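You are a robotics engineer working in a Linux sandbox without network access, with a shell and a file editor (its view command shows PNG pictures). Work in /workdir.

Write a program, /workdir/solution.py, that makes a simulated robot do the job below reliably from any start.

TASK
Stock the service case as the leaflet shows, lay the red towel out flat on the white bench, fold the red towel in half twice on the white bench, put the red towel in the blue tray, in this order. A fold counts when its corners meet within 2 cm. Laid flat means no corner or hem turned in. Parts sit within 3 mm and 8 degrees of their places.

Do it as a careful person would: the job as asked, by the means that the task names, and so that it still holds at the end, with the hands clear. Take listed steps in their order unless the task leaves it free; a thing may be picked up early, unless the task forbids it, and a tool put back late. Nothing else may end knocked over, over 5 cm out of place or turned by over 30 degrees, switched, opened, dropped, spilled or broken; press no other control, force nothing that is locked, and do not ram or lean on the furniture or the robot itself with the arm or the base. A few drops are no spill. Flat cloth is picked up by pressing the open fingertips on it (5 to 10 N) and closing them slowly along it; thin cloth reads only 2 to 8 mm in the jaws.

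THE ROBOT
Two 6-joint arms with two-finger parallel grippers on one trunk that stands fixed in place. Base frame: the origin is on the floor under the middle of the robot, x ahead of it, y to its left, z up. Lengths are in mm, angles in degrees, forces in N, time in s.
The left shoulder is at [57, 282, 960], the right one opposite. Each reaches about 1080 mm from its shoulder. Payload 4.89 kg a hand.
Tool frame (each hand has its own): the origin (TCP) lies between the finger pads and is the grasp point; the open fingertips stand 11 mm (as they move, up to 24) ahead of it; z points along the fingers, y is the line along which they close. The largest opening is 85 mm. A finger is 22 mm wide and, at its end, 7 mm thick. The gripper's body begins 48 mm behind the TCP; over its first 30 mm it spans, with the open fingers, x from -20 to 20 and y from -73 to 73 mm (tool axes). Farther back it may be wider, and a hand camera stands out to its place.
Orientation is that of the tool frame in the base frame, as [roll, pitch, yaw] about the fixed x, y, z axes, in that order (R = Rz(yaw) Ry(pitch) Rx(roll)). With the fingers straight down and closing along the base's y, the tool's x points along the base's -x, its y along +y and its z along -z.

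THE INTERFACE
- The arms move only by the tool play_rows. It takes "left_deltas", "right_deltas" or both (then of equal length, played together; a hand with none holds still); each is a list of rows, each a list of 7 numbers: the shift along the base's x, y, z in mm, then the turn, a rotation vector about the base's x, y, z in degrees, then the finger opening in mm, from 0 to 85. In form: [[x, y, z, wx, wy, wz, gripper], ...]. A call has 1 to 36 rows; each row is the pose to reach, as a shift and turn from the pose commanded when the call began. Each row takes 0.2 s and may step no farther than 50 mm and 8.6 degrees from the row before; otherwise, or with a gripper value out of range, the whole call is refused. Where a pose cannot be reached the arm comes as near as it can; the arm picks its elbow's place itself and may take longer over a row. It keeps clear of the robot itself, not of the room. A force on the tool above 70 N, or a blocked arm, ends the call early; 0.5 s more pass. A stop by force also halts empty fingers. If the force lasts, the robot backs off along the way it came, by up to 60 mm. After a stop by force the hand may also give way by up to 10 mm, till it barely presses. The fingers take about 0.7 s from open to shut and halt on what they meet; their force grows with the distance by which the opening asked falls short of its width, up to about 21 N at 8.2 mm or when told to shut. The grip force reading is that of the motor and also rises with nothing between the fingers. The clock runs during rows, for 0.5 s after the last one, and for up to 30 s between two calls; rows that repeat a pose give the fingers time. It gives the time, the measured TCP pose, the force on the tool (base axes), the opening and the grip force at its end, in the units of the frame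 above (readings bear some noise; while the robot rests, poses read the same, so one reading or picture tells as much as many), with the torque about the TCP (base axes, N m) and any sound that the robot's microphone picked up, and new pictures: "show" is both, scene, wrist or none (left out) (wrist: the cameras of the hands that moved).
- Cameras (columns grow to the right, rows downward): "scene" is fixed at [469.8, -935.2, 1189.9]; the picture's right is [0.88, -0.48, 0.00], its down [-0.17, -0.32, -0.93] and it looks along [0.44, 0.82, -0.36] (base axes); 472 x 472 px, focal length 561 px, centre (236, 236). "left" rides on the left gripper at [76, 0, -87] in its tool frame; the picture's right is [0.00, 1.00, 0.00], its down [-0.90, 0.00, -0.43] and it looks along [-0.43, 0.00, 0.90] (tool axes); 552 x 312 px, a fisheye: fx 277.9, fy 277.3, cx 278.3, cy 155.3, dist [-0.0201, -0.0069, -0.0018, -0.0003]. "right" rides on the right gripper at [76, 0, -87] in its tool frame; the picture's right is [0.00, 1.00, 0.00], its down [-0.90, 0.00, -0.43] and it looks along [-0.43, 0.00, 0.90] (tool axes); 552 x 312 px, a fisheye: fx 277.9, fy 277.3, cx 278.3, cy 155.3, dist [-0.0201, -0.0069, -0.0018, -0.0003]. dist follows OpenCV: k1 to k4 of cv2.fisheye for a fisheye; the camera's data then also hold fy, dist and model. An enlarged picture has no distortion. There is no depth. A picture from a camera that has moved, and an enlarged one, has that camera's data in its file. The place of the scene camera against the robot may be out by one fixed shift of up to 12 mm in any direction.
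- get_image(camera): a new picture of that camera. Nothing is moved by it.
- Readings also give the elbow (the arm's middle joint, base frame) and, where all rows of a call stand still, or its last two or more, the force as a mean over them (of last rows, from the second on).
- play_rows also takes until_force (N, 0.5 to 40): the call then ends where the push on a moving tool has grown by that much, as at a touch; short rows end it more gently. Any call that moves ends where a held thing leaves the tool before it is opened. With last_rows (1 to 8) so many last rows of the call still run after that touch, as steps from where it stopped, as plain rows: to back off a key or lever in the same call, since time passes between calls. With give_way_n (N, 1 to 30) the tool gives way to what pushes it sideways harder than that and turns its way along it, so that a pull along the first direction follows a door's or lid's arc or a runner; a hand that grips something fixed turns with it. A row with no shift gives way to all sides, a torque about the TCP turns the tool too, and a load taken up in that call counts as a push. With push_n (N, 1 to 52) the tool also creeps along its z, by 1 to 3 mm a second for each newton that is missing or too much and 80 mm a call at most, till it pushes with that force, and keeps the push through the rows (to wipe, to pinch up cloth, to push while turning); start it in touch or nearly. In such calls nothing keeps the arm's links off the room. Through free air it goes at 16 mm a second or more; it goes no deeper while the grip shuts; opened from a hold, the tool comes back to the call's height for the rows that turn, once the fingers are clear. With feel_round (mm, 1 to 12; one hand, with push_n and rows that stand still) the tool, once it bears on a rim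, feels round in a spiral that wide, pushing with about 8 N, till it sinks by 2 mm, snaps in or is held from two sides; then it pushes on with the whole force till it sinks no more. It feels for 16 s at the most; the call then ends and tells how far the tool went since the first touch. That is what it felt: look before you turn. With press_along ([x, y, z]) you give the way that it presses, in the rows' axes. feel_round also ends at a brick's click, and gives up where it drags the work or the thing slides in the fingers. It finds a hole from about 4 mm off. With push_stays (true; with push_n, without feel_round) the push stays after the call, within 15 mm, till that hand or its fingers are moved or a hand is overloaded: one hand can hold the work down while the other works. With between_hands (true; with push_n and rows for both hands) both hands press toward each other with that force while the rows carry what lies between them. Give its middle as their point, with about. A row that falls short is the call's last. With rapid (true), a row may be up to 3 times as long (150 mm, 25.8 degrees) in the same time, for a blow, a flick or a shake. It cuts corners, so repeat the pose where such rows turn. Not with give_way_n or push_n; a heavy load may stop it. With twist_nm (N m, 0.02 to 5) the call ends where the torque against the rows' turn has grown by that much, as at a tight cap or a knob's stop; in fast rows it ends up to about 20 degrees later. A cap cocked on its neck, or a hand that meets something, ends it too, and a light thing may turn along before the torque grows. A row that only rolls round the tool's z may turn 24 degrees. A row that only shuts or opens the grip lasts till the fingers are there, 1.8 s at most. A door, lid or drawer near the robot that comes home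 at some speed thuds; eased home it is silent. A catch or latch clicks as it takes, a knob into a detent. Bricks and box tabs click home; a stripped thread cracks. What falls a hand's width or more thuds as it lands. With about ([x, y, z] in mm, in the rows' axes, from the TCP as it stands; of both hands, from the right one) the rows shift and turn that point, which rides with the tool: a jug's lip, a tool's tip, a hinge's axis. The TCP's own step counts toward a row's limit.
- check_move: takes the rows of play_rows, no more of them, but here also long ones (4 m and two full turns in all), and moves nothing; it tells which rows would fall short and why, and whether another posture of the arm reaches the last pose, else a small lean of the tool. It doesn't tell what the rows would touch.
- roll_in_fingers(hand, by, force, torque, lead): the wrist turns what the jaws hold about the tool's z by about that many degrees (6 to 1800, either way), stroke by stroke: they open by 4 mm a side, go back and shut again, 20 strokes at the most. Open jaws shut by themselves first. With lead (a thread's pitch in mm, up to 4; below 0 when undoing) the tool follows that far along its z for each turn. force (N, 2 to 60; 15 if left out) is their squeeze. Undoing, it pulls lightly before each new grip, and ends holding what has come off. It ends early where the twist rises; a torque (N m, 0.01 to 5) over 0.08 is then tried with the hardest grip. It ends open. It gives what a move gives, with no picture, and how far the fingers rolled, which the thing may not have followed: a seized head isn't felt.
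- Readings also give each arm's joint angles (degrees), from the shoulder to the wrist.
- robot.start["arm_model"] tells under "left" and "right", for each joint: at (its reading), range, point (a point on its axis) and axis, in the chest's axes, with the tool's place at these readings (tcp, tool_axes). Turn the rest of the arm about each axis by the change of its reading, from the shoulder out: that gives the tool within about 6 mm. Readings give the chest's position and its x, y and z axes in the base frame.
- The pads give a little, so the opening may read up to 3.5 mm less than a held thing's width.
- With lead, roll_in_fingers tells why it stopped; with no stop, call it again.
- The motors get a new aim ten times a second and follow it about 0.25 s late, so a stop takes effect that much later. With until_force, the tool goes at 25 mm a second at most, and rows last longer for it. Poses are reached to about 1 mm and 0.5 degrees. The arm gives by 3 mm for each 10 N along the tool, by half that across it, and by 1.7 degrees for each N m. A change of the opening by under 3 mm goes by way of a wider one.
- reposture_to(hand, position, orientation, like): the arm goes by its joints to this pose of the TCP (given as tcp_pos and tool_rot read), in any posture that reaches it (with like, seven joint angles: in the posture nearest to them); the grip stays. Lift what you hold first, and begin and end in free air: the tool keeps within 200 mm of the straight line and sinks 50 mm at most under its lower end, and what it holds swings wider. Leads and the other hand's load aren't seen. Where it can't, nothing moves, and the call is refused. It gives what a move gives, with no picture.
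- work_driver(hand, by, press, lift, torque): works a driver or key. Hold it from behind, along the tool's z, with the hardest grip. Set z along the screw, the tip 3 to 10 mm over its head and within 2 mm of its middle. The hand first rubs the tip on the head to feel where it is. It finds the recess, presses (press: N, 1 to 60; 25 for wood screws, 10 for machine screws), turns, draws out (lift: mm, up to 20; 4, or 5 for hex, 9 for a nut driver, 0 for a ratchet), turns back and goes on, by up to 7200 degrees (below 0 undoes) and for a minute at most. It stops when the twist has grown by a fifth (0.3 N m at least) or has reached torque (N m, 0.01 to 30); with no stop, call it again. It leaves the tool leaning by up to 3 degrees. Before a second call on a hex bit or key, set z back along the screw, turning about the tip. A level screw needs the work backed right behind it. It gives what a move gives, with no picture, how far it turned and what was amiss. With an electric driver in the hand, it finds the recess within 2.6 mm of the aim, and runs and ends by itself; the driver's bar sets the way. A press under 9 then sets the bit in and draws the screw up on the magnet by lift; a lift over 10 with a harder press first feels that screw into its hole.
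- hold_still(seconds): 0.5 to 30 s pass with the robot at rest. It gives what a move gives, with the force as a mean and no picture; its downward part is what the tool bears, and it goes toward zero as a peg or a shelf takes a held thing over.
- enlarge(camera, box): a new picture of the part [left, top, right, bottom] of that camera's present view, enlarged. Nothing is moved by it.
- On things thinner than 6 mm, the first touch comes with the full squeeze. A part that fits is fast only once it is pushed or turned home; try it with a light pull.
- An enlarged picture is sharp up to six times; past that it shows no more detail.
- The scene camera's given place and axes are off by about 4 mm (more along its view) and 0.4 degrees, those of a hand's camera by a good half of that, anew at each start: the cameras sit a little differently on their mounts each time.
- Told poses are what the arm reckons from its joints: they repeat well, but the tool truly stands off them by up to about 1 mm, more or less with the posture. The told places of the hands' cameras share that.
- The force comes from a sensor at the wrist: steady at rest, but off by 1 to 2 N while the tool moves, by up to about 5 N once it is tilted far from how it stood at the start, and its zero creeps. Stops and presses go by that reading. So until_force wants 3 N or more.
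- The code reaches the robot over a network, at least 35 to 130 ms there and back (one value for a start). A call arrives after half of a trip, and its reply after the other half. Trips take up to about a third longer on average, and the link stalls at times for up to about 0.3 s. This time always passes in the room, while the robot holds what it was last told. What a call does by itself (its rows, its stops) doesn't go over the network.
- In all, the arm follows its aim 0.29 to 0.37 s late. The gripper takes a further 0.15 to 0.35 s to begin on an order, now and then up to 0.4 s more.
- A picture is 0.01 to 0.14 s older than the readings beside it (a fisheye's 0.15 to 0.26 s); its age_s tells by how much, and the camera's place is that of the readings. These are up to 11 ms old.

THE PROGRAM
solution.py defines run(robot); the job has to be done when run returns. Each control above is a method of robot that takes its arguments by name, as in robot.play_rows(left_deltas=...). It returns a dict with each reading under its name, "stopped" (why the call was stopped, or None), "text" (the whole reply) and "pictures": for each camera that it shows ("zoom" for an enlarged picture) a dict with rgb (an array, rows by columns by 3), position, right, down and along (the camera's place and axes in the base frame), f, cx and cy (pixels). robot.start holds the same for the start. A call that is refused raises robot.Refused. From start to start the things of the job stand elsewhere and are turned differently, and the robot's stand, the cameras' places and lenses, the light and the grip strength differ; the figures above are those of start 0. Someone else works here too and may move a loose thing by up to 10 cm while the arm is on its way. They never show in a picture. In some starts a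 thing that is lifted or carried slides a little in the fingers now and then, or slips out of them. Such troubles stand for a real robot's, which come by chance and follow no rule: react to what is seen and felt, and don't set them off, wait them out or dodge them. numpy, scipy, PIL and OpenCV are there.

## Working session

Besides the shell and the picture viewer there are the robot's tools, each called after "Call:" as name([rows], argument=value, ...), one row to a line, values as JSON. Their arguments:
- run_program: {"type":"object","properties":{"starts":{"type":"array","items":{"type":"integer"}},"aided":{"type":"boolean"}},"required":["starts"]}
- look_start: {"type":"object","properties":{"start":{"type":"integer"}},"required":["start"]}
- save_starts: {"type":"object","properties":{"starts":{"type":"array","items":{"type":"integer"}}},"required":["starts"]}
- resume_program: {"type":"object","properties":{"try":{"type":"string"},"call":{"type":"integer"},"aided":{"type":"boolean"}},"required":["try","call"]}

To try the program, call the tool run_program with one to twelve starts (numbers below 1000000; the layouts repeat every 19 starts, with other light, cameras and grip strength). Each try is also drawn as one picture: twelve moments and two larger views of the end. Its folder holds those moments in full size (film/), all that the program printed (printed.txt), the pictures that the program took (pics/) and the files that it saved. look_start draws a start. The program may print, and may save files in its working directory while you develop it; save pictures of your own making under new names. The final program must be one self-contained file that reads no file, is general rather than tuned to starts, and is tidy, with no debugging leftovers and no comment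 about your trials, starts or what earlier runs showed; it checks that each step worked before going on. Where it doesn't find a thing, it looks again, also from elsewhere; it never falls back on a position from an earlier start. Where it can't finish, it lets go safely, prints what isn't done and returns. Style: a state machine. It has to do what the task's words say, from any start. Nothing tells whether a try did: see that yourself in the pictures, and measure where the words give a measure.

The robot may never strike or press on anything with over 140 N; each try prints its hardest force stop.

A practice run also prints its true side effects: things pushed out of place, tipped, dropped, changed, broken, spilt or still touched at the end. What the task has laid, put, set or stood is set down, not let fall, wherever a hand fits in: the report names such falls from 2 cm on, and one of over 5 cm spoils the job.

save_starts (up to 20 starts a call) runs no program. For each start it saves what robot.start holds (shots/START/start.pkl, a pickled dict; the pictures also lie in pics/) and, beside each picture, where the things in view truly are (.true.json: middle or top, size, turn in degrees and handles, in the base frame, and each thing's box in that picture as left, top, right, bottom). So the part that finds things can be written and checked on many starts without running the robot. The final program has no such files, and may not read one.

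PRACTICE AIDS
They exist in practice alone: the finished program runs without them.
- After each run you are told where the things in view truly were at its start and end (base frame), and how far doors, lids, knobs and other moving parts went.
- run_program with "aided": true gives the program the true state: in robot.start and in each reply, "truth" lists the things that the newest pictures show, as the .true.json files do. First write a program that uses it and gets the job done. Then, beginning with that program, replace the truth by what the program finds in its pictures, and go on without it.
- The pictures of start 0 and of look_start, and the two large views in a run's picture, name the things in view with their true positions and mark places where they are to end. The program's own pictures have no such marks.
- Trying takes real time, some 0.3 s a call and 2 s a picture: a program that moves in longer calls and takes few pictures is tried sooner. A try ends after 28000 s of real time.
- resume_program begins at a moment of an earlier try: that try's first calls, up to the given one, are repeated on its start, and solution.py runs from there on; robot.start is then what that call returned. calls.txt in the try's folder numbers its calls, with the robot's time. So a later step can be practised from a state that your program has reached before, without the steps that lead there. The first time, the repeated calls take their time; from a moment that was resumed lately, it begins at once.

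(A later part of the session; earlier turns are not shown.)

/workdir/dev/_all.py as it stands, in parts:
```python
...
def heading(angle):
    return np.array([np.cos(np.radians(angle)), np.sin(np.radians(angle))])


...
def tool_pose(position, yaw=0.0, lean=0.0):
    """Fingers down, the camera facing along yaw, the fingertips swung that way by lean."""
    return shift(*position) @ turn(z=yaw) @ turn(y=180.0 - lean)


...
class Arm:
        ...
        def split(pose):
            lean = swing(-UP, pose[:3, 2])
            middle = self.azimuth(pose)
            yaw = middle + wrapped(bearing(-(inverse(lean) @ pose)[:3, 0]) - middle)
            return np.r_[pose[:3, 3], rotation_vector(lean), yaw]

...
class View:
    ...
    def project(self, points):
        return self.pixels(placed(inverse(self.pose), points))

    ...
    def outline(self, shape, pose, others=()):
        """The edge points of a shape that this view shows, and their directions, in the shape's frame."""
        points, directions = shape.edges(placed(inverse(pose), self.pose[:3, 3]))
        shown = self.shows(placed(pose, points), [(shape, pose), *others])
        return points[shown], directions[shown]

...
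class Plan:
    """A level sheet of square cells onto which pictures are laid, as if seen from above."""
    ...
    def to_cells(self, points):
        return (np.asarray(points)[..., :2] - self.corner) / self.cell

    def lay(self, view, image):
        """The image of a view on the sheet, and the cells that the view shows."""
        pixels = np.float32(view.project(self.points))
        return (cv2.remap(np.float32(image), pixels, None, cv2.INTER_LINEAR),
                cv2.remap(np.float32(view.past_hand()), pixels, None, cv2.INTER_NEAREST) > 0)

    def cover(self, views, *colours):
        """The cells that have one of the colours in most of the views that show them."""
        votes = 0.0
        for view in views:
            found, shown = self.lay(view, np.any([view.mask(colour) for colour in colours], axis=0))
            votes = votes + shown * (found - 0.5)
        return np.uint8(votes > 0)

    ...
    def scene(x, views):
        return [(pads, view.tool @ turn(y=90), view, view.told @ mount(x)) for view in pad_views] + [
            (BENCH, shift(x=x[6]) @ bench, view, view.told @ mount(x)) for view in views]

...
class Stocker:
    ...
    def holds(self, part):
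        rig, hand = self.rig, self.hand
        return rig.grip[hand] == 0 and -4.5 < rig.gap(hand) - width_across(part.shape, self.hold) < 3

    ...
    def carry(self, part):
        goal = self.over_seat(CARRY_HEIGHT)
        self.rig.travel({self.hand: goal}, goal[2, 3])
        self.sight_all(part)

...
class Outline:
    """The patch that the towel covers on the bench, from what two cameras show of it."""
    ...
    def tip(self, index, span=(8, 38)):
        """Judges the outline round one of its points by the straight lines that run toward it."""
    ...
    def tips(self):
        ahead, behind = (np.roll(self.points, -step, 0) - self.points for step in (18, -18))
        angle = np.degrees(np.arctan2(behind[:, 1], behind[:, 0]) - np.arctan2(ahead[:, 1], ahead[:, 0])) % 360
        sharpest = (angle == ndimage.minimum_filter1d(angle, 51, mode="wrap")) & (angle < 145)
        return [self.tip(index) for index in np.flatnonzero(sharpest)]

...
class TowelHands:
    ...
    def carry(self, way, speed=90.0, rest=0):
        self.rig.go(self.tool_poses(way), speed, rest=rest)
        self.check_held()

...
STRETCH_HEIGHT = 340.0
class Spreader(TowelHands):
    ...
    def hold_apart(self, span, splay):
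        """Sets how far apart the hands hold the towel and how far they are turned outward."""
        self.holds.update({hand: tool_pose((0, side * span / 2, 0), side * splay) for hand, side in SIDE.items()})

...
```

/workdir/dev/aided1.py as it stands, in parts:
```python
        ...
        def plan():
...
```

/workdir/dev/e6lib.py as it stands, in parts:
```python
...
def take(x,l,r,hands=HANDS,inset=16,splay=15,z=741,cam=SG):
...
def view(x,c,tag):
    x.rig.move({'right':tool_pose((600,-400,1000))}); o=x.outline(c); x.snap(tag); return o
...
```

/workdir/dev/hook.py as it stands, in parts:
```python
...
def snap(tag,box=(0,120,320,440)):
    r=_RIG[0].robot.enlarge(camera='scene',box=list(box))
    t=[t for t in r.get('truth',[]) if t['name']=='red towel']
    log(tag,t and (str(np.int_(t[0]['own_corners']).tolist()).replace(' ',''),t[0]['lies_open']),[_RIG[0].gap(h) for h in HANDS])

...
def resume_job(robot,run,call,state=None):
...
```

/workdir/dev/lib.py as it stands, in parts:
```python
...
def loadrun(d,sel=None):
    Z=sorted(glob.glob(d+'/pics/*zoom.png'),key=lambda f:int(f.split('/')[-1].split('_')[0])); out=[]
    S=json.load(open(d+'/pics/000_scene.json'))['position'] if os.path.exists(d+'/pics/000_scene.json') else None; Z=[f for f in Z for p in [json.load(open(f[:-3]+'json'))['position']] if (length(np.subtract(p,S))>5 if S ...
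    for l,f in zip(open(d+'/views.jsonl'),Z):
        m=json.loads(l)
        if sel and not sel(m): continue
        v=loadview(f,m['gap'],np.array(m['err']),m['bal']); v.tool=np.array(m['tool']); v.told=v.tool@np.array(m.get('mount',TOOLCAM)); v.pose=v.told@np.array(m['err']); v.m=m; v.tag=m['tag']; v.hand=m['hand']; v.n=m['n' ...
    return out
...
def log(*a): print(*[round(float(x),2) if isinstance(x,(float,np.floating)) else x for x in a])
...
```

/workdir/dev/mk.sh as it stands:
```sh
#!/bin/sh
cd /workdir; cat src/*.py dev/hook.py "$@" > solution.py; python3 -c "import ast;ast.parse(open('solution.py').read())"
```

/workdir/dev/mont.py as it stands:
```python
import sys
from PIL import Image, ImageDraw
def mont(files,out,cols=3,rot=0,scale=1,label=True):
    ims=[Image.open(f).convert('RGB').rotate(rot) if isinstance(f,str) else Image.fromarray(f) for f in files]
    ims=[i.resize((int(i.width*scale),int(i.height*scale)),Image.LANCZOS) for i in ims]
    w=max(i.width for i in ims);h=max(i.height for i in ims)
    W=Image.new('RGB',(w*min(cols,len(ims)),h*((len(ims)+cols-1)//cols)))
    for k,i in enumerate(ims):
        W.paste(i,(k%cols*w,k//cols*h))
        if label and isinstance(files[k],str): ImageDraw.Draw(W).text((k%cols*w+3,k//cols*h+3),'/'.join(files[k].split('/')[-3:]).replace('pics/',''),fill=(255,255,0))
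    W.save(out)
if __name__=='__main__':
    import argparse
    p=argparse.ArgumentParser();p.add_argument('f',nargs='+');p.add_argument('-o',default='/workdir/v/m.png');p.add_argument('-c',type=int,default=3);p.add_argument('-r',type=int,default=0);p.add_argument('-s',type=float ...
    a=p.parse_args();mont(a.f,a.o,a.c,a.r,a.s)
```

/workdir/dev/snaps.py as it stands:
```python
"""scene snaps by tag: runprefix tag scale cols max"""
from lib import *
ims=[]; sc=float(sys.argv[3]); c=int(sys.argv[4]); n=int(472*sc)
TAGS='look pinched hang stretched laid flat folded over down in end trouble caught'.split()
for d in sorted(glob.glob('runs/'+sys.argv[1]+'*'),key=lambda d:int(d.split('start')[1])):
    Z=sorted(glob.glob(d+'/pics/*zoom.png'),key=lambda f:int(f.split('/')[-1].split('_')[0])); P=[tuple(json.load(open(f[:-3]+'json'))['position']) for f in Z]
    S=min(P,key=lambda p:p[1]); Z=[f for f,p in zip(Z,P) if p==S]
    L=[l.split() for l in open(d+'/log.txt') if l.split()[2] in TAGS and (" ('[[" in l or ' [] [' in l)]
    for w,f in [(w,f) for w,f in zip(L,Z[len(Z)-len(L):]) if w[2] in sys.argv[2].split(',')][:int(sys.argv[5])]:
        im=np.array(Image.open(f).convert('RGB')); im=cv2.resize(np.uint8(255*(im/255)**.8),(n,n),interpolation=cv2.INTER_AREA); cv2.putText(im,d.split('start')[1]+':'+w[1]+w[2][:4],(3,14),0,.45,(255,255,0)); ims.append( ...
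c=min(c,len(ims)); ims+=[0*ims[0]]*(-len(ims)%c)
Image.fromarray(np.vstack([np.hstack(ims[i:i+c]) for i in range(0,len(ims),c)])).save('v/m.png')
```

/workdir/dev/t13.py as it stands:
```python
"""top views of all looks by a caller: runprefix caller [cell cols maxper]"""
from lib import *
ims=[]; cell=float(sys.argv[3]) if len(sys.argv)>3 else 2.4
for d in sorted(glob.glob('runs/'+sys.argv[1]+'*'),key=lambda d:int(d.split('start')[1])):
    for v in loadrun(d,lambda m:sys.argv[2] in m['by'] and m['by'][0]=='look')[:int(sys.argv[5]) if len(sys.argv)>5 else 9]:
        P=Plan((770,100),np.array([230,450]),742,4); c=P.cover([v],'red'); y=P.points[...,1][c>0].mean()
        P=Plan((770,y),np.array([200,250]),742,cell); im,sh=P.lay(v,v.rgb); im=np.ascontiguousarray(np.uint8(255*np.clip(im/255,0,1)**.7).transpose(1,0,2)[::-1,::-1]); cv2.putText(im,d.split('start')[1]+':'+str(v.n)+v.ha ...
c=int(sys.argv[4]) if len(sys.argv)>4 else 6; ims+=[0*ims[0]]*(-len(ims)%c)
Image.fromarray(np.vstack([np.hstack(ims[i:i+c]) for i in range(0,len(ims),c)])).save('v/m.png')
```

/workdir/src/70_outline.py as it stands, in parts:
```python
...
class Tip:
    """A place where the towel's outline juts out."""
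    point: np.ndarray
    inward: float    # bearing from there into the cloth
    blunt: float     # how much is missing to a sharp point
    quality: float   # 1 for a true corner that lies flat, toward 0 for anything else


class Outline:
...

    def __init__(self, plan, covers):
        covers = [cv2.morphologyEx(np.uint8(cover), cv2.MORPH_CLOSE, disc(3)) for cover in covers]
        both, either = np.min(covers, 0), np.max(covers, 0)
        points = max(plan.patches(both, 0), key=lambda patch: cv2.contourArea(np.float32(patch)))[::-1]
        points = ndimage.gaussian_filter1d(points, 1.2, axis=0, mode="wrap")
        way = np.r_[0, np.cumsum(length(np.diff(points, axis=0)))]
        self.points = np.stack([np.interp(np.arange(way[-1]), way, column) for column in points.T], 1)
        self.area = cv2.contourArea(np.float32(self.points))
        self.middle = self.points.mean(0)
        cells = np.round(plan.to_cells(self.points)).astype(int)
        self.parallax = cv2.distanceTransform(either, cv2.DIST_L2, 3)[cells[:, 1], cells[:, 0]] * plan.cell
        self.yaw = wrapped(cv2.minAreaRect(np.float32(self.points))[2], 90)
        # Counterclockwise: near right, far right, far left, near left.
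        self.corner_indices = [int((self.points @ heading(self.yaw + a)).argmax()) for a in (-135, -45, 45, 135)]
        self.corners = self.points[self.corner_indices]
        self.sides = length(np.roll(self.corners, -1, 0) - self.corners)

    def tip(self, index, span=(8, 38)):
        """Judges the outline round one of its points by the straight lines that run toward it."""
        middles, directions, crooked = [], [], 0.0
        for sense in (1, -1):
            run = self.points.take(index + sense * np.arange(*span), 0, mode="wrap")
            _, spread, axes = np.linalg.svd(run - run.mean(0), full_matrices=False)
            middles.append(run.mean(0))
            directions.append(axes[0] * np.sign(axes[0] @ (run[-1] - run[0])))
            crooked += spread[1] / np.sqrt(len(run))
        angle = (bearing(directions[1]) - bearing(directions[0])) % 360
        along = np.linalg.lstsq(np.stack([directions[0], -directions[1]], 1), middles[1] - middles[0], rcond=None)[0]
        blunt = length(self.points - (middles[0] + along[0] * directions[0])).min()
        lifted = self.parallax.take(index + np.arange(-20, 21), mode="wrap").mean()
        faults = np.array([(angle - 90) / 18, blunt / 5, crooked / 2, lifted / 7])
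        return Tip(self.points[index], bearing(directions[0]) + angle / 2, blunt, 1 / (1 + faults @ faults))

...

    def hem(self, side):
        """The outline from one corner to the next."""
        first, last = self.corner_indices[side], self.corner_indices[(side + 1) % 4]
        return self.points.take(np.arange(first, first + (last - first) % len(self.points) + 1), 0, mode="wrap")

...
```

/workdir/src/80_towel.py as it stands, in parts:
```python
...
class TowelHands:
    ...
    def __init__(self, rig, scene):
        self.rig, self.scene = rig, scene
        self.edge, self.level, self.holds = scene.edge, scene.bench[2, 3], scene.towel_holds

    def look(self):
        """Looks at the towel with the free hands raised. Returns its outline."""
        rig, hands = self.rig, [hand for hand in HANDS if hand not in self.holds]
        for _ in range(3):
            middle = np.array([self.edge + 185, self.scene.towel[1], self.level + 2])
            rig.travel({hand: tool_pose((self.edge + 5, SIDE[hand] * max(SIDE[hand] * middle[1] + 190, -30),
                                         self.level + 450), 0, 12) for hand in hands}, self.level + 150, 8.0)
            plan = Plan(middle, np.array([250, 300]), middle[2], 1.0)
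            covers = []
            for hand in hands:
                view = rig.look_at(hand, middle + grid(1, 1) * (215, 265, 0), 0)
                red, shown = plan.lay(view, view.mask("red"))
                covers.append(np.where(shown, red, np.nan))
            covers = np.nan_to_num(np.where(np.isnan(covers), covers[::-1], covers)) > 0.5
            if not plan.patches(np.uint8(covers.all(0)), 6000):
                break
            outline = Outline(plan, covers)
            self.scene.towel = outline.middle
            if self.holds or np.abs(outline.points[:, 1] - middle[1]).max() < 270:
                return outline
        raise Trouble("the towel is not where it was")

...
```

```bash
cd /workdir && cat > dev/e10.py <<'E'
def run(robot):
    job,state=resume_job(robot,'038_start14',140); sp=job.spreader; rig=job.rig; sp.span=205
    def at(z=STRETCH_HEIGHT,x=110): return [(sp.edge + x, sp.scene.lane, z, 0, 0)]
    def shake():
        rows=[[x,0,z,0,0,0,0] for x,z in [(0,70),(0,70),(0,-10),(0,-10)]*2+[(70,0),(70,0),(-70,0),(-70,0)]*2+[(0,0)]*8]
        rig.reading=rig.robot.play_rows(left_deltas=rows,right_deltas=rows,rapid=True)
    for yaw in (15,45,90,'s',45,0,'s'):
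        if yaw=='s': shake()
        else:
            sp.hold_apart(205,15); sp.holds['left']=tool_pose((0,205/2,0),yaw); sp.carry(at(),rest=4)
        snap('stretched',(20,90,220,290))
E
dev/mk.sh dev/e10.py
```

```text
(no output)
```

Call:
resume_program(try="038_start14", call=140, aided=true)

```text
start 14: the program ran to its end; ended at 274 s after 14 calls; force stops 0; side effects: shop towel is still touched; picture: runs/040_start14/film.png
truly, at the start (base frame, mm): service case middle [929.0, -284.0, 756.0], turned -91.0 degrees; belt carton middle [803.0, -151.0, 775.0], turned -15.0 degrees; rod oil bottle middle [789.0, -206.0, 778.0], turned 101.0 degrees; swab tube middle [737.0, -308.0, 781.0], turned -105.0 degrees; spare feed motor middle [702.0, -564.0, 769.0], turned 155.0 degrees; grease pot middle [875.0, -438.0, 758.0], turned -4.0 degrees; fuse carton middle [676.0, -395.0, 760.0], turned 117.0 degrees; flanged idler middle [676.0, -248.0, 749.0], turned -27.0 degrees; idler spring middle [782.0, -299.0, 761.0], turned -39.0 degrees; small tape roll middle [934.0, -508.0, 749.0], turned 74.0 degrees; red towel middle [739.0, 311.0, 759.0], its own corners [[713.0, 345.0, 741.0], [654.0, 223.0, 742.0], [705.0, 237.0, 770.0], [871.0, 393.0, 743.0]], 29% lying open; white bench top [945.0, -50.0, 740.0], turned -90.0 degrees; blue tray top [1068.0, 282.0, 744.0], turned -109.0 degrees; spring stand middle [655.0, -475.0, 749.0], turned 0.0 degrees
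truly, at the end (base frame, mm): service case middle [929.0, -284.0, 756.0], turned -91.0 degrees; belt carton middle [803.0, -151.0, 775.0], turned -15.0 degrees; rod oil bottle middle [789.0, -206.0, 778.0], turned 101.0 degrees; swab tube middle [737.0, -308.0, 781.0], turned -105.0 degrees; spare feed motor middle [702.0, -564.0, 769.0], turned 155.0 degrees; grease pot middle [875.0, -438.0, 758.0], turned -4.0 degrees; fuse carton middle [676.0, -395.0, 760.0], turned 117.0 degrees; flanged idler middle [676.0, -248.0, 749.0], turned -27.0 degrees; idler spring middle [782.0, -299.0, 761.0], turned -39.0 degrees; small tape roll middle [934.0, -508.0, 749.0], turned 74.0 degrees; red towel middle [680.0, 77.0, 951.0], its own corners [[721.0, -30.0, 1065.0], [616.0, -24.0, 781.0], [671.0, 90.0, 819.0], [724.0, 193.0, 1066.0]], 17% lying open; white bench top [945.0, -50.0, 740.0], turned -90.0 degrees; blue tray top [1101.0, 281.0, 744.0], turned -91.0 degrees
```

```bash
cd /workdir && cat runs/040*/log.txt; python3 dev/snaps.py 040 stretched .45 7 8
```

```text
248.2 v0 stretched ('[[721,-30,1065],[660,-27,773],[699,78,830],[725,194,1066]]', 0.14) [2.8, 2.8]
250.7 v0 stretched ('[[720,-30,1064],[656,-26,773],[705,74,828],[719,200,1065]]', 0.14) [2.8, 2.8]
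253.7 v0 stretched ('[[721,-31,1065],[654,-29,774],[700,74,830],[704,201,1066]]', 0.14) [2.8, 2.8]
260.9 v0 stretched ('[[722,-31,1065],[629,-25,778],[677,91,832],[703,202,1066]]', 0.18) [2.8, 2.8]
263.8 v0 stretched ('[[723,-31,1067],[654,-27,775],[699,89,822],[716,201,1065]]', 0.14) [2.8, 2.8]
266.8 v0 stretched ('[[721,-30,1065],[662,-29,772],[690,93,819],[724,192,1066]]', 0.13) [2.8, 2.8]
274.0 v0 stretched ('[[721,-31,1065],[654,-36,774],[673,90,819],[724,193,1066]]', 0.15) [2.8, 2.8]
```

View /workdir/v/m.png

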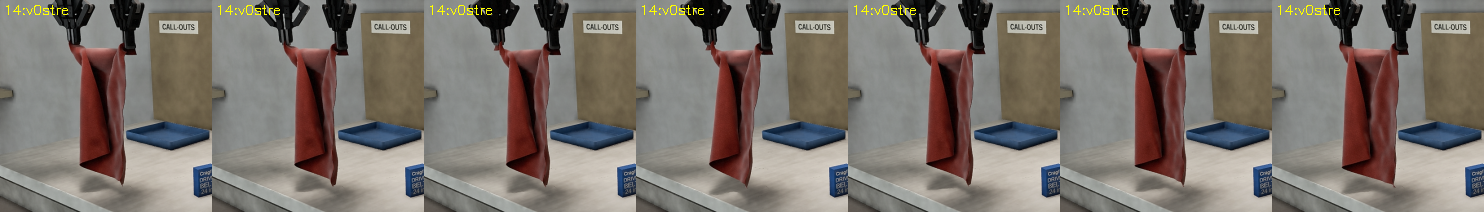

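```bash
cd /workdir && sed -i "s/(15,45,90,'s',45,0,'s')/(-20,-50,-80,-110,-135,-60,0)/; s/205/195/g" dev/e10.py; dev/mk.sh dev/e10.py
```

```text
(no output)
```

Call:
resume_program(try="038_start14", call=140, aided=true)

```text
start 14: the program ran to its end; ended at 266 s after 14 calls; force stops 0; side effects: shop towel is still touched; picture: runs/041_start14/film.png
truly, at the start (base frame, mm): service case middle [929.0, -284.0, 756.0], turned -91.0 degrees; belt carton middle [803.0, -151.0, 775.0], turned -15.0 degrees; rod oil bottle middle [789.0, -206.0, 778.0], turned 101.0 degrees; swab tube middle [737.0, -308.0, 781.0], turned -105.0 degrees; spare feed motor middle [702.0, -564.0, 769.0], turned 155.0 degrees; grease pot middle [875.0, -438.0, 758.0], turned -4.0 degrees; fuse carton middle [676.0, -395.0, 760.0], turned 117.0 degrees; flanged idler middle [676.0, -248.0, 749.0], turned -27.0 degrees; idler spring middle [782.0, -299.0, 761.0], turned -39.0 degrees; small tape roll middle [934.0, -508.0, 749.0], turned 74.0 degrees; red towel middle [739.0, 311.0, 759.0], its own corners [[713.0, 345.0, 741.0], [654.0, 223.0, 742.0], [705.0, 237.0, 770.0], [871.0, 393.0, 743.0]], 29% lying open; white bench top [945.0, -50.0, 740.0], turned -90.0 degrees; blue tray top [1068.0, 282.0, 744.0], turned -109.0 degrees; spring stand middle [655.0, -475.0, 749.0], turned 0.0 degrees
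truly, at the end (base frame, mm): service case middle [929.0, -284.0, 756.0], turned -91.0 degrees; belt carton middle [803.0, -151.0, 775.0], turned -15.0 degrees; rod oil bottle middle [789.0, -206.0, 778.0], turned 101.0 degrees; swab tube middle [737.0, -308.0, 781.0], turned -105.0 degrees; spare feed motor middle [702.0, -564.0, 769.0], turned 155.0 degrees; grease pot middle [875.0, -438.0, 758.0], turned -4.0 degrees; fuse carton middle [676.0, -395.0, 760.0], turned 117.0 degrees; flanged idler middle [676.0, -248.0, 749.0], turned -27.0 degrees; idler spring middle [782.0, -299.0, 761.0], turned -39.0 degrees; small tape roll middle [934.0, -508.0, 749.0], turned 74.0 degrees; red towel middle [698.0, 78.0, 941.0], its own corners [[721.0, -24.0, 1064.0], [664.0, -41.0, 774.0], [694.0, 106.0, 784.0], [730.0, 180.0, 1068.0]], 12% lying open; white bench top [945.0, -50.0, 740.0], turned -90.0 degrees; blue tray top [1101.0, 281.0, 744.0], turned -91.0 degrees
```

```bash
cd /workdir && cat runs/041*/log.txt; python3 dev/snaps.py 041 stretched .45 7 8; cp v/m.png v/m1.png;  python3 dev/t13.py 03[68] take_next_corner 2.0 6 9
```

```text
248.9 v0 stretched ('[[721,-25,1065],[657,-34,774],[698,69,807],[728,183,1067]]', 0.13) [2.8, 2.8]
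251.5 v0 stretched ('[[721,-25,1064],[666,-43,774],[693,73,794],[729,177,1071]]', 0.12) [2.8, 2.8]
254.0 v0 stretched ('[[721,-25,1064],[667,-43,774],[639,141,777],[725,166,1072]]', 0.11) [2.8, 2.8]
256.6 v0 stretched ('[[721,-25,1064],[666,-43,774],[638,185,773],[717,160,1075]]', 0.11) [2.8, 2.8]
258.9 v0 stretched ('[[722,-24,1065],[666,-42,775],[645,200,773],[708,160,1075]]', 0.11) [2.8, 2.8]
262.7 v0 stretched ('[[721,-24,1064],[669,-45,774],[691,108,778],[730,171,1075]]', 0.12) [2.8, 2.8]
266.0 v0 stretched ('[[721,-24,1064],[664,-41,774],[694,106,784],[730,180,1068]]', 0.12) [2.8, 2.8]
```

View /workdir/v/m1.png

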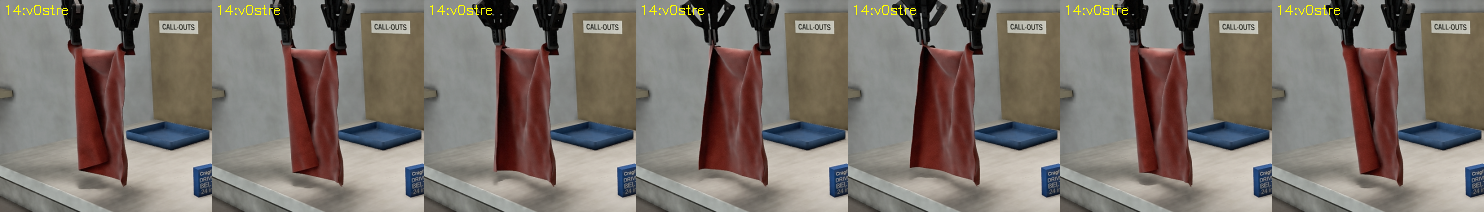

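View /workdir/v/m.png

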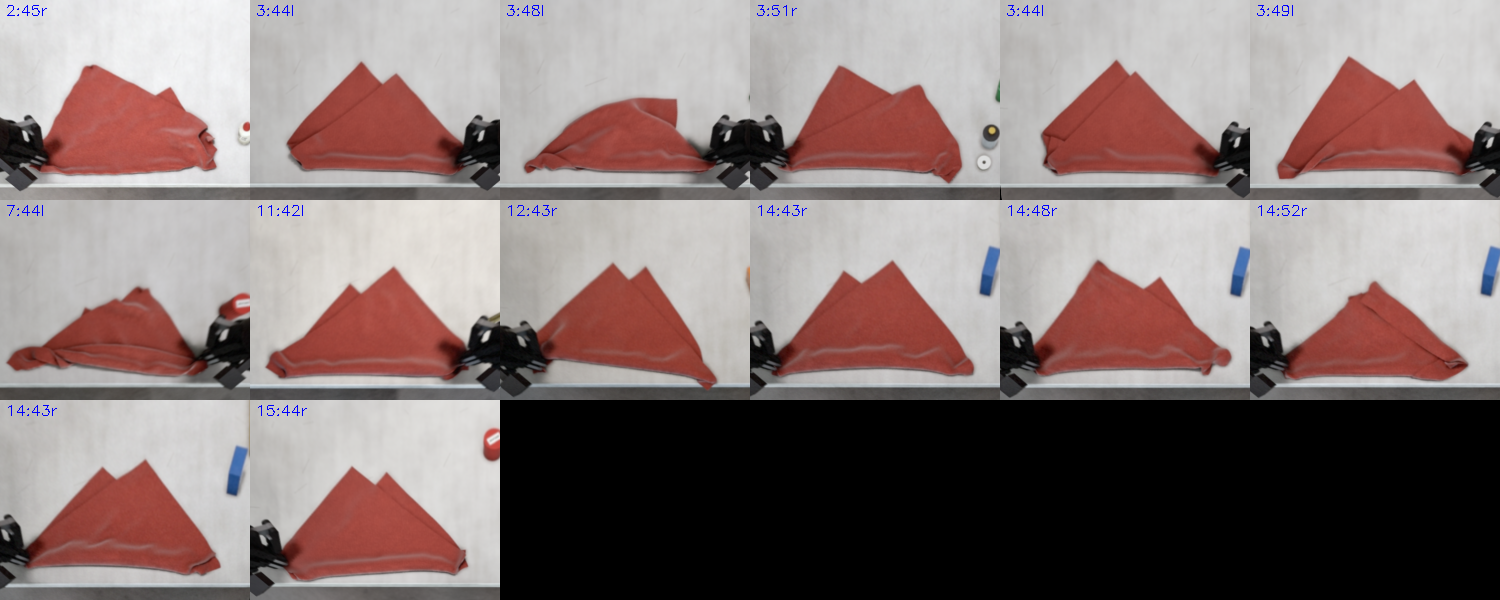

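```bash
cd /workdir && cat src/10_geometry.py | grep -A1 "^def " | grep -v "^--" | cut -c1-120; sed -n '/^class View/,/^class Plan/p' src/40_vision.py | head -90; sed -n '/^class Plan/,/^def /p' src/40_vision.py; cat dev/lib.py | cut -c1-200
```

```text
def shift(x=0.0, y=0.0, z=0.0):
    pose = np.eye(4)
def turn(x=0.0, y=0.0, z=0.0):
    """The pose that turns by this rotation vector."""
def turn_about(point, vector):
    return shift(*point) @ turn(*vector) @ shift(*-np.asarray(point))
def inverse(pose):
    return np.linalg.inv(pose)
def placed(pose, points):
    return np.asarray(points) @ pose[:3, :3].T + pose[:3, 3]
def rotation_vector(pose):
    return Rotation.from_matrix(pose[:3, :3]).as_rotvec(degrees=True)
def length(vectors):
    return np.linalg.norm(vectors, axis=-1)
def unit(vectors):
    return vectors / np.maximum(length(vectors), 1e-9)[..., None]
def wrapped(angle, period=360.0):
    return (angle + period / 2) % period - period / 2
def bearing(vector):
    return float(np.degrees(np.arctan2(vector[1], vector[0])))
def heading(angle):
    return np.array([np.cos(np.radians(angle)), np.sin(np.radians(angle))])
def angle_between(a, b):
    return np.degrees(np.arccos(np.clip((unit(a) * unit(b)).sum(-1), -1, 1)))
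def swing(a, b):
    """The shortest turn that takes direction a to direction b."""
def tool_pose(position, yaw=0.0, lean=0.0):
    """Fingers down, the camera facing along yaw, the fingertips swung that way by lean."""
class View:
    """One undistorted picture and the camera that took it."""

    def __init__(self, picture, hand, tool, gap, mount, mount_error, balance):
        self.rgb = cv2.GaussianBlur(np.asarray(picture["rgb"], np.float32) * np.float32(balance), (0, 0), 1.0)
        self.f, self.centre = picture["f"], np.array([picture["cx"], picture["cy"]]) - 0.5
        self.told = tool @ mount
        self.pose = self.told @ mount_error
        self.hand, self.tool, self.gap = hand, tool, gap
        self.masks, self.edge_maps = {}, None

    def pixels(self, points):
        """Pixels of points in the camera's own frame."""
        return points[..., :2] / np.maximum(points[..., 2:], 1.0) * self.f + self.centre

    def project(self, points):
        return self.pixels(placed(inverse(self.pose), points))

    def on_plane(self, pixels, z):
        flat = (np.asarray(pixels, float) - self.centre) / self.f
        rays = np.concatenate([flat, np.ones_like(flat[..., :1])], -1) @ self.pose[:3, :3].T
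        return self.pose[:3, 3] + rays * (z - self.pose[2, 3]) / np.minimum(rays[..., 2:], -1e-3)

    def frames(self, pixels, margin=3):
        return ((pixels > margin) & (pixels < np.array(self.rgb.shape[1::-1]) - 1 - margin)).all(-1)

    def index(self, pixels):
        whole = np.clip(np.round(pixels), 0, np.array(self.rgb.shape[1::-1]) - 1).astype(int)
        return whole[..., 1], whole[..., 0]

    def shows(self, points, things=(), margin=0.0):
        """Which points are in the picture, hidden neither by the hand nor by things (shape, pose)."""
        eye = self.pose[:3, 3]
        local, local_eye = placed(inverse(self.tool), points), placed(inverse(self.tool), eye)
        near, far = ray_spans(hand_boxes(self.gap)[:-1] + [[-margin], [margin]], local_eye, local - local_eye)
        shown = self.frames(self.project(points)) & ~((near < far) & (near < 0.99) & (far > 0)).any(0)
        for shape, pose in things:
            shown[shown] = ~shape.hides(placed(inverse(pose), points[shown]), placed(inverse(pose), eye))
        return shown

    def past_hand(self):
        """The pixels that the hand does not cover."""
        if "past hand" not in self.masks:
            height, width = self.rgb.shape[:2]
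            flat = (np.stack(np.meshgrid(spaced(0, width, 6), spaced(0, height, 6)), -1) - self.centre) / self.f
            points = placed(self.pose, 400 * np.dstack([flat, np.ones(flat.shape[:2])]))
            free = np.uint8(self.shows(points.reshape(-1, 3), margin=2.0).reshape(flat.shape[:2]))
            self.masks["past hand"] = cv2.resize(cv2.erode(free, None), (width, height)) > 0
        return self.masks["past hand"]

    def mask(self, colour):
        if colour not in self.masks:
            hue, saturation, value = cv2.split(cv2.cvtColor(self.rgb / 255, cv2.COLOR_RGB2HSV))
            bright = min(np.percentile(value[::4, ::4], 85), 0.75)
            if colour in HUES:
                low, high, least = HUES[colour]
                found = ((hue - low) % 360 < high - low) & (saturation > least) & (saturation * value > 0.025 + 0.04 * bright)
            elif colour == "hole":
                size = int(14 * self.f / 250) | 1
                around = cv2.morphologyEx(value, cv2.MORPH_CLOSE, np.ones((size, size), np.uint8))
                found = (value < 0.72 * around) & (around > 0.42 * bright) & (saturation * value < 0.12)
            else:
                found = {"white": (saturation < 0.3) & (value > 0.3 * bright),
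                         "steel": (saturation < 0.4) & (value > 0.22 * bright),
                         "dark": (value < 0.5) & (saturation * value < 0.12),
                         "black": (value < 0.62 * bright) & (saturation * value < 0.12), "any": value >= 0}[colour]
            self.masks[colour] = found
        return self.masks[colour]

    def blobs(self, colour, z, least, most):
        """Middles of the patches of a colour, taken to lie at height z, whose areas are within limits."""
        mask = cv2.morphologyEx(self.mask(colour).astype(np.uint8), cv2.MORPH_CLOSE, np.ones((3, 3), np.uint8))
        _, _, stats, middles = cv2.connectedComponentsWithStats(mask)
        points = self.on_plane(middles[1:], z)
        areas = stats[1:, cv2.CC_STAT_AREA] * (placed(inverse(self.pose), points)[:, 2] / self.f) ** 2
        return points[(areas > least) & (areas < most) & self.shows(points)]

    def edge_distances(self):
        """For each direction of the edge normal, the distance in quarter pixels to the nearest such edge."""
        if self.edge_maps is None:
            dx, dy = cv2.Sobel(self.rgb, cv2.CV_32F, 1, 0), cv2.Sobel(self.rgb, cv2.CV_32F, 0, 1)
            channel = (dx * dx + dy * dy).argmax(-1)[..., None]
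            dx, dy = (np.take_along_axis(d, channel, -1)[..., 0] * 8 for d in (dx, dy))
            grain = max(np.percentile(np.hypot(dx, dy), 40), 28.0)
            edges = cv2.Canny(dx.astype(np.int16), dy.astype(np.int16), 2.5 * grain, 4.5 * grain, L2gradient=True) > 0
            angle = np.degrees(np.arctan2(dy, dx))
            facing = (edges & (np.abs(wrapped(angle - k * 180 / EDGE_BINS, 180)) < 22) for k in range(EDGE_BINS))
            self.edge_maps = np.array([cv2.convertScaleAbs(cv2.distanceTransform(np.uint8(~found), cv2.DIST_L2, 3), alpha=4)
                                       for found in facing])
        return self.edge_maps
import glob,json,sys,os,pickle
sys.path.insert(0,'/workdir/dev')
exec(compile(''.join(open(f).read() for f in sorted(glob.glob('/workdir/src/*.py'))),'/workdir/dev/_all.py','exec'))
open('/workdir/dev/_all.py','w').write(''.join(open(f).read() for f in sorted(glob.glob('/workdir/src/*.py'))))
from PIL import Image
from mont import mont
np.set_printoptions(precision=2,suppress=True,linewidth=170)
TOOLCAM=shift(76,0,-87); TOOLCAM[:3,:3]=np.array([[0,1,0],[-.9026,0,-.4305],[-.4305,0,.9026]]).T
def loadview(f,gap=85,mount=np.eye(4),balance=(1,1,1)):
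    c=json.load(open(f[:-3]+'json')); c['rgb']=np.array(Image.open(f).convert('RGB'))
    v=View(c,None,camera_pose(c)@inverse(TOOLCAM),gap,TOOLCAM,mount,balance); v.file=f; return v
def draw(v,items,scale=1,gamma=.8,others=(),crop=None):
    im=cv2.resize((255*np.clip(v.rgb/255.,0,1)**gamma).astype(np.uint8),None,fx=scale,fy=scale,interpolation=cv2.INTER_CUBIC)
    for shape,pose in items:
        for u in v.project(placed(pose,v.outline(shape,pose,others)[0])):
            x,y=np.round((u+.5)*scale-.5).astype(int); im[y:y+1+(scale>1.4),x:x+1+(scale>1.4)]=(0,255,255)
    return np.ascontiguousarray(im[::-1,::-1])
def loadrun(d,sel=None):
    Z=sorted(glob.glob(d+'/pics/*zoom.png'),key=lambda f:int(f.split('/')[-1].split('_')[0])); out=[]
    S=json.load(open(d+'/pics/000_scene.json'))['position'] if os.path.exists(d+'/pics/000_scene.json') else None; Z=[f for f in Z for p in [json.load(open(f[:-3]+'json'))['position']] if (length(np.s
    for l,f in zip(open(d+'/views.jsonl'),Z):
        m=json.loads(l)
        if sel and not sel(m): continue
        v=loadview(f,m['gap'],np.array(m['err']),m['bal']); v.tool=np.array(m['tool']); v.told=v.tool@np.array(m.get('mount',TOOLCAM)); v.pose=v.told@np.array(m['err']); v.m=m; v.tag=m['tag']; v.hand=
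    return out
def truth(s):
    T={}
    for f in glob.glob(f'/workdir/shots/{s%19}/pics/*.true.json'):
        for t in json.load(open(f))['things']: T[t['name']]=t
    return T
def tpose(t): return shift(*(t.get('centre') or t['top'])[:2],740)@turn(z=t['yaw'])

def log(*a): print(*[round(float(x),2) if isinstance(x,(float,np.floating)) else x for x in a])
def true_error(*a): return ''
def true_hold(*a): return ''
def survey(d):
    """Scene and survey views of a logged run."""
    d=glob.glob('runs/'+d+'*')[0]; M=[json.loads(l) for l in open(d+'/views.jsonl')]
    V=loadrun(d,lambda m:m['n']<36); S=V[:24]; b=find_bench(S); sc=Scene(None); ex=[]
    for h in HANDS:
        C=[v for v in V[24:] if v.hand==h]; E,x=calibrate(b,C[0::2],C[1::2]); ex.append(x)
        for v in S:
            if v.hand==h: v.pose=v.told@E
    sc.bench=shift(x=np.mean(ex))@b; sc.edge=sc.bench[0,3]-345
    return sc,S
```

```bash
cd /workdir && grep -h -A42 "^class Plan" src/*.py; grep -h -A3 "^def spaced\|^def grid" src/*.py; cat > dev/t14.py <<'E'
from lib import *
def hem_line(view,outline,tip,other,level=742):
    side=np.sign((other.point-tip.point)@heading(tip.inward+90))
    shade=np.log(view.rgb[...,0]+10); best=0
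    for slant in np.arange(-12,12.1,.75):
        a=tip.inward+45*side+slant
        pts=tip.point+np.arange(20,150,2.)[:,None,None]*heading(a)+np.arange(-8,9)[:,None]*heading(a+90)
        inside=np.array([cv2.pointPolygonTest(np.float32(outline.points),tuple(map(float,p)),True)>12 for p in pts[:,8]])
        pts=pts[inside][:35]
        if len(pts)<10: continue
        px=view.project(np.dstack([pts,np.full(pts.shape[:2],level)])); prof=ndimage.map_coordinates(shade,[px[...,1],px[...,0]],order=1).mean(0)
        best=max(best,np.abs(prof[6:]+prof[:-6]-2*prof[3:-3]).max())
    return best
for d in sorted(glob.glob('runs/'+sys.argv[1]+'*'),key=lambda d:int(d.split('start')[1])):
    for v in loadrun(d,lambda m:'take_next_corner' in m['by'] and m['by'][0]=='look'):
        P=Plan((770,100),np.array([230,450]),742,1); c=P.cover([v],'red')>.5; o=Outline(P,[c]); T=sorted([t for t in o.tips() if t.point[0]>o.points[:,0].max()-70],key=lambda t:-t.point[1])
        print(d[5:],v.n,v.rgb.shape,[(np.int_(t.point).tolist(),round(float(t.quality),2),len(T)==2 and round(float(hem_line(v,o,t,T[T[0] is t])),3)) for t in T])
E
python3 dev/t14.py "03[68]"
```

```text
class Plan:
    """A level sheet of square cells onto which pictures are laid, as if seen from above."""

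    def __init__(self, middle, half, z, cell=2.0):
        self.corner, self.cell = np.asarray(middle[:2], float) - half, cell
        x, y = np.meshgrid(*(np.arange(0, 2 * h, cell) for h in np.broadcast_to(half, 2)))
        self.points = np.dstack([x + self.corner[0], y + self.corner[1], np.full(x.shape, z)])

    def to_bench(self, cells):
        return np.asarray(cells) * self.cell + self.corner

    def to_cells(self, points):
        return (np.asarray(points)[..., :2] - self.corner) / self.cell

    def lay(self, view, image):
        """The image of a view on the sheet, and the cells that the view shows."""
        pixels = np.float32(view.project(self.points))
        return (cv2.remap(np.float32(image), pixels, None, cv2.INTER_LINEAR),
                cv2.remap(np.float32(view.past_hand()), pixels, None, cv2.INTER_NEAREST) > 0)

    def cover(self, views, *colours):
        """The cells that have one of the colours in most of the views that show them."""
        votes = 0.0
        for view in views:
            found, shown = self.lay(view, np.any([view.mask(colour) for colour in colours], axis=0))
            votes = votes + shown * (found - 0.5)
        return np.uint8(votes > 0)

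    def patches(self, cover, least):
        """The outlines of the patches with at least this area."""
        outlines, _ = cv2.findContours(cover, cv2.RETR_EXTERNAL, cv2.CHAIN_APPROX_NONE)
        return [self.to_bench(o[:, 0]) for o in outlines if cv2.contourArea(o) * self.cell ** 2 >= least]


def disc(radius):
    return cv2.getStructuringElement(cv2.MORPH_ELLIPSE, (2 * int(radius) + 1,) * 2)


def on_bench(bench, points, margin=0.0):
    return (np.abs(placed(inverse(bench), points)[..., :2]) < np.subtract(BENCH_HALF, margin)).all(-1)


def find_bench(views):
def spaced(low, high, step):
    count = max(int(round((high - low) / step)), 1)
    return low + (np.arange(count) + 0.5) * (high - low) / count

--
def grid(reach, step):
    line = np.arange(-reach, reach + step / 2, step)
    return np.array([(x, y, 0.0) for x in line for y in line])

036_start2 45 (552, 552, 3) [([834, 162], 0.32, 0.011), ([792, -7], 0.71, 0.017)]
036_start3 44 (552, 552, 3) [([844, 132], 0.83, 0.011), ([820, 62], 0.73, 0.131)]
036_start3 48 (552, 552, 3) [([768, -9], 0.76, False)]
036_start3 51 (552, 552, 3) [([834, 153], 0.49, 0.023), ([798, -6], 0.56, 0.065)]
038_start3 44 (552, 552, 3) [([847, 136], 0.79, 0.011), ([823, 96], 0.04, 0.016)]
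038_start3 49 (552, 552, 3) [([853, 161], 0.76, 0.021), ([807, 31], 0.85, 0.148)]
036_start7 44 (552, 552, 3) [([751, 151], 0.06, 0.026), ([790, 24], 0.16, 0.013)]
036_start11 42 (552, 552, 3) [([798, 98], 0.26, 0.01), ([833, 12], 0.75, 0.114)]
038_start12 43 (552, 552, 3) [([841, 90], 0.87, 0.083), ([833, 26], 0.75, 0.012)]
038_start14 43 (552, 552, 3) [([825, 137], 0.9, 0.013), ([845, 40], 0.88, 0.063)]
038_start14 48 (552, 552, 3) [([846, 130], 0.45, 0.1), ([812, 6], 0.9, 0.011)]
038_start14 52 (552, 552, 3) [([774, 129], 0.09, 0.098), ([804, 79], 0.49, 0.021)]
036_start14 43 (552, 552, 3) [([833, 113], 0.84, 0.018), ([848, 28], 0.91, 0.07)]
038_start15 44 (552, 552, 3) [([833, 166], 0.88, 0.089), ([822, 97], 0.7, 0.009)]
```

```bash
cd /workdir && python3 - <<'E'
import re
p='src/70_outline.py'; s=open(p).read()
s=s.replace('''    quality: float   # 1 for a true corner that lies flat, toward 0 for anything else
''','''    quality: float   # 1 for a true corner that lies flat, toward 0 for anything else
    runs: dict       # how far its left (1) and right (-1) hem run straight
''')
s=s.replace('''        middles, directions, crooked = [], [], 0.0
''','''        middles, directions, runs, crooked = [], [], {}, 0.0
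''')
s=s.replace('''            crooked += spread[1] / np.sqrt(len(run))
''','''            crooked += spread[1] / np.sqrt(len(run))
            onward = self.points.take(index + sense * np.arange(span[1], 100), 0, mode="wrap")
            runs[sense] = span[1] + np.cumprod(np.abs((onward - middles[-1]) @ axes[1]) < 5).sum()
''')
s=s.replace("1 / (1 + faults @ faults))","1 / (1 + faults @ faults), runs)")
s=s.replace('''    def __init__(self, plan, covers):
        covers =''','''    def __init__(self, plan, covers, shade):
        self.plan, self.shade = plan, shade
        covers =''')
s=s.replace('''        cells = np.round(plan.to_cells(self.points)).astype(int)
        self.parallax = cv2.distanceTransform(either, cv2.DIST_L2, 3)[cells[:, 1], cells[:, 0]] * plan.cell
''','''        self.depth = cv2.distanceTransform(either, cv2.DIST_L2, 3) * plan.cell
        self.parallax = self.read(self.depth, self.points)
''')
s=s.replace('''    def tip(self, index,''','''    def read(self, sheet, points):
        return ndimage.map_coordinates(sheet.T, np.moveaxis(self.plan.to_cells(points), -1, 0), order=1)

    def tip(self, index,''')
s=s.replace('''    def hem(self, side):''','''    def lies_on_top(self, tip):
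        """Whether a hem of this corner is seen to run on, as a fine line, over another layer."""
        for hem, slant in itertools.product((1, -1), np.arange(-12, 12.1, 0.75)):
            angle = tip.inward + 45 * hem + slant
            line = tip.point + np.outer(np.arange(20, 150, 2), heading(angle))
            line = line[self.read(self.depth, line) > 14][:35]
            if len(line) > 15 and tip.runs[hem] < 100:
                across = self.read(self.shade, line[:, None] + np.outer(np.arange(-8, 9), heading(angle + 90))).mean(0)
                if np.abs(across[6:] + across[:-6] - 2 * across[3:-3]).max() > 0.035 * across.mean():
                    return True
        return False

    def hem(self, side):''')
open(p,'w').write(s)
p='src/80_towel.py'; s=open(p).read()
s=s.replace("Outline(plan, covers)","Outline(plan, covers, plan.lay(view, view.rgb[..., 0])[0])")
open(p,'w').write(s)
E
cat > dev/t14.py <<'E'
from lib import *
for d in sorted(glob.glob('runs/'+sys.argv[1]+'*'),key=lambda d:int(d.split('start')[1])):
    for v in loadrun(d,lambda m:'take_next_corner' in m['by'] and m['by'][0]=='look'):
        P=Plan((770,100),np.array([230,450]),742,1); c=P.cover([v],'red')>.5; o=Outline(P,[c],P.lay(v,v.rgb[...,0])[0]); T=sorted([t for t in o.tips() if t.point[0]>o.points[:,0].max()-70],key=lambda t:-t.point[1])
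        print(d[5:],v.n,[(np.int_(t.point).tolist(),round(float(t.quality),2),[int(r) for r in t.runs.values()],o.lies_on_top(t)) for t in T])
E
python3 dev/t14.py "03[68]"
```

```text
036_start2 45 [([834, 162], 0.32, [75, 48], False), ([792, -7], 0.71, [41, 63], True)]
036_start3 44 [([844, 132], 0.83, [100, 63], False), ([820, 62], 0.73, [40, 100], False)]
036_start3 48 [([768, -9], 0.76, [100, 73], False)]
036_start3 51 [([834, 153], 0.49, [100, 100], False), ([798, -6], 0.56, [62, 55], True)]
038_start3 44 [([847, 136], 0.79, [100, 45], False), ([823, 96], 0.04, [65, 100], False)]
038_start3 49 [([853, 161], 0.76, [100, 100], False), ([807, 31], 0.85, [41, 100], False)]
036_start7 44 [([751, 151], 0.06, [75, 79], False), ([790, 24], 0.16, [39, 85], False)]
036_start11 42 [([798, 98], 0.26, [100, 38], False), ([833, 12], 0.75, [89, 84], True)]
038_start12 43 [([841, 90], 0.87, [100, 49], False), ([833, 26], 0.75, [44, 100], False)]
038_start14 43 [([825, 137], 0.9, [100, 48], False), ([845, 40], 0.88, [79, 100], False)]
038_start14 48 [([846, 130], 0.45, [100, 59], False), ([812, 6], 0.9, [45, 100], False)]
038_start14 52 [([774, 129], 0.09, [75, 45], True), ([804, 79], 0.49, [39, 65], False)]
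036_start14 43 [([833, 113], 0.85, [100, 42], False), ([848, 28], 0.92, [70, 100], False)]
038_start15 44 [([833, 166], 0.88, [100, 62], False), ([822, 97], 0.7, [39, 100], True)]
```

```bash
cd /workdir && sed -i 's/runs\[sense\] = /runs[-sense] = /' src/70_outline.py && python3 dev/t14.py "03[68]"
```

```text
036_start2 45 [([834, 162], 0.32, [75, 48], False), ([792, -7], 0.71, [41, 63], True)]
036_start3 44 [([844, 132], 0.83, [100, 63], False), ([820, 62], 0.73, [40, 100], True)]
036_start3 48 [([768, -9], 0.76, [100, 73], False)]
036_start3 51 [([834, 153], 0.49, [100, 100], False), ([798, -6], 0.56, [62, 55], True)]
038_start3 44 [([847, 136], 0.79, [100, 45], False), ([823, 96], 0.04, [65, 100], False)]
038_start3 49 [([853, 161], 0.76, [100, 100], False), ([807, 31], 0.85, [41, 100], True)]
036_start7 44 [([751, 151], 0.06, [75, 79], False), ([790, 24], 0.16, [39, 85], False)]
036_start11 42 [([798, 98], 0.26, [100, 38], False), ([833, 12], 0.75, [89, 84], True)]
038_start12 43 [([841, 90], 0.87, [100, 49], True), ([833, 26], 0.75, [44, 100], False)]
038_start14 43 [([825, 137], 0.9, [100, 48], False), ([845, 40], 0.88, [79, 100], True)]
038_start14 48 [([846, 130], 0.45, [100, 59], True), ([812, 6], 0.9, [45, 100], False)]
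038_start14 52 [([774, 129], 0.09, [75, 45], True), ([804, 79], 0.49, [39, 65], False)]
036_start14 43 [([833, 113], 0.85, [100, 42], False), ([848, 28], 0.92, [70, 100], True)]
038_start15 44 [([833, 166], 0.88, [100, 62], True), ([822, 97], 0.7, [39, 100], False)]
```

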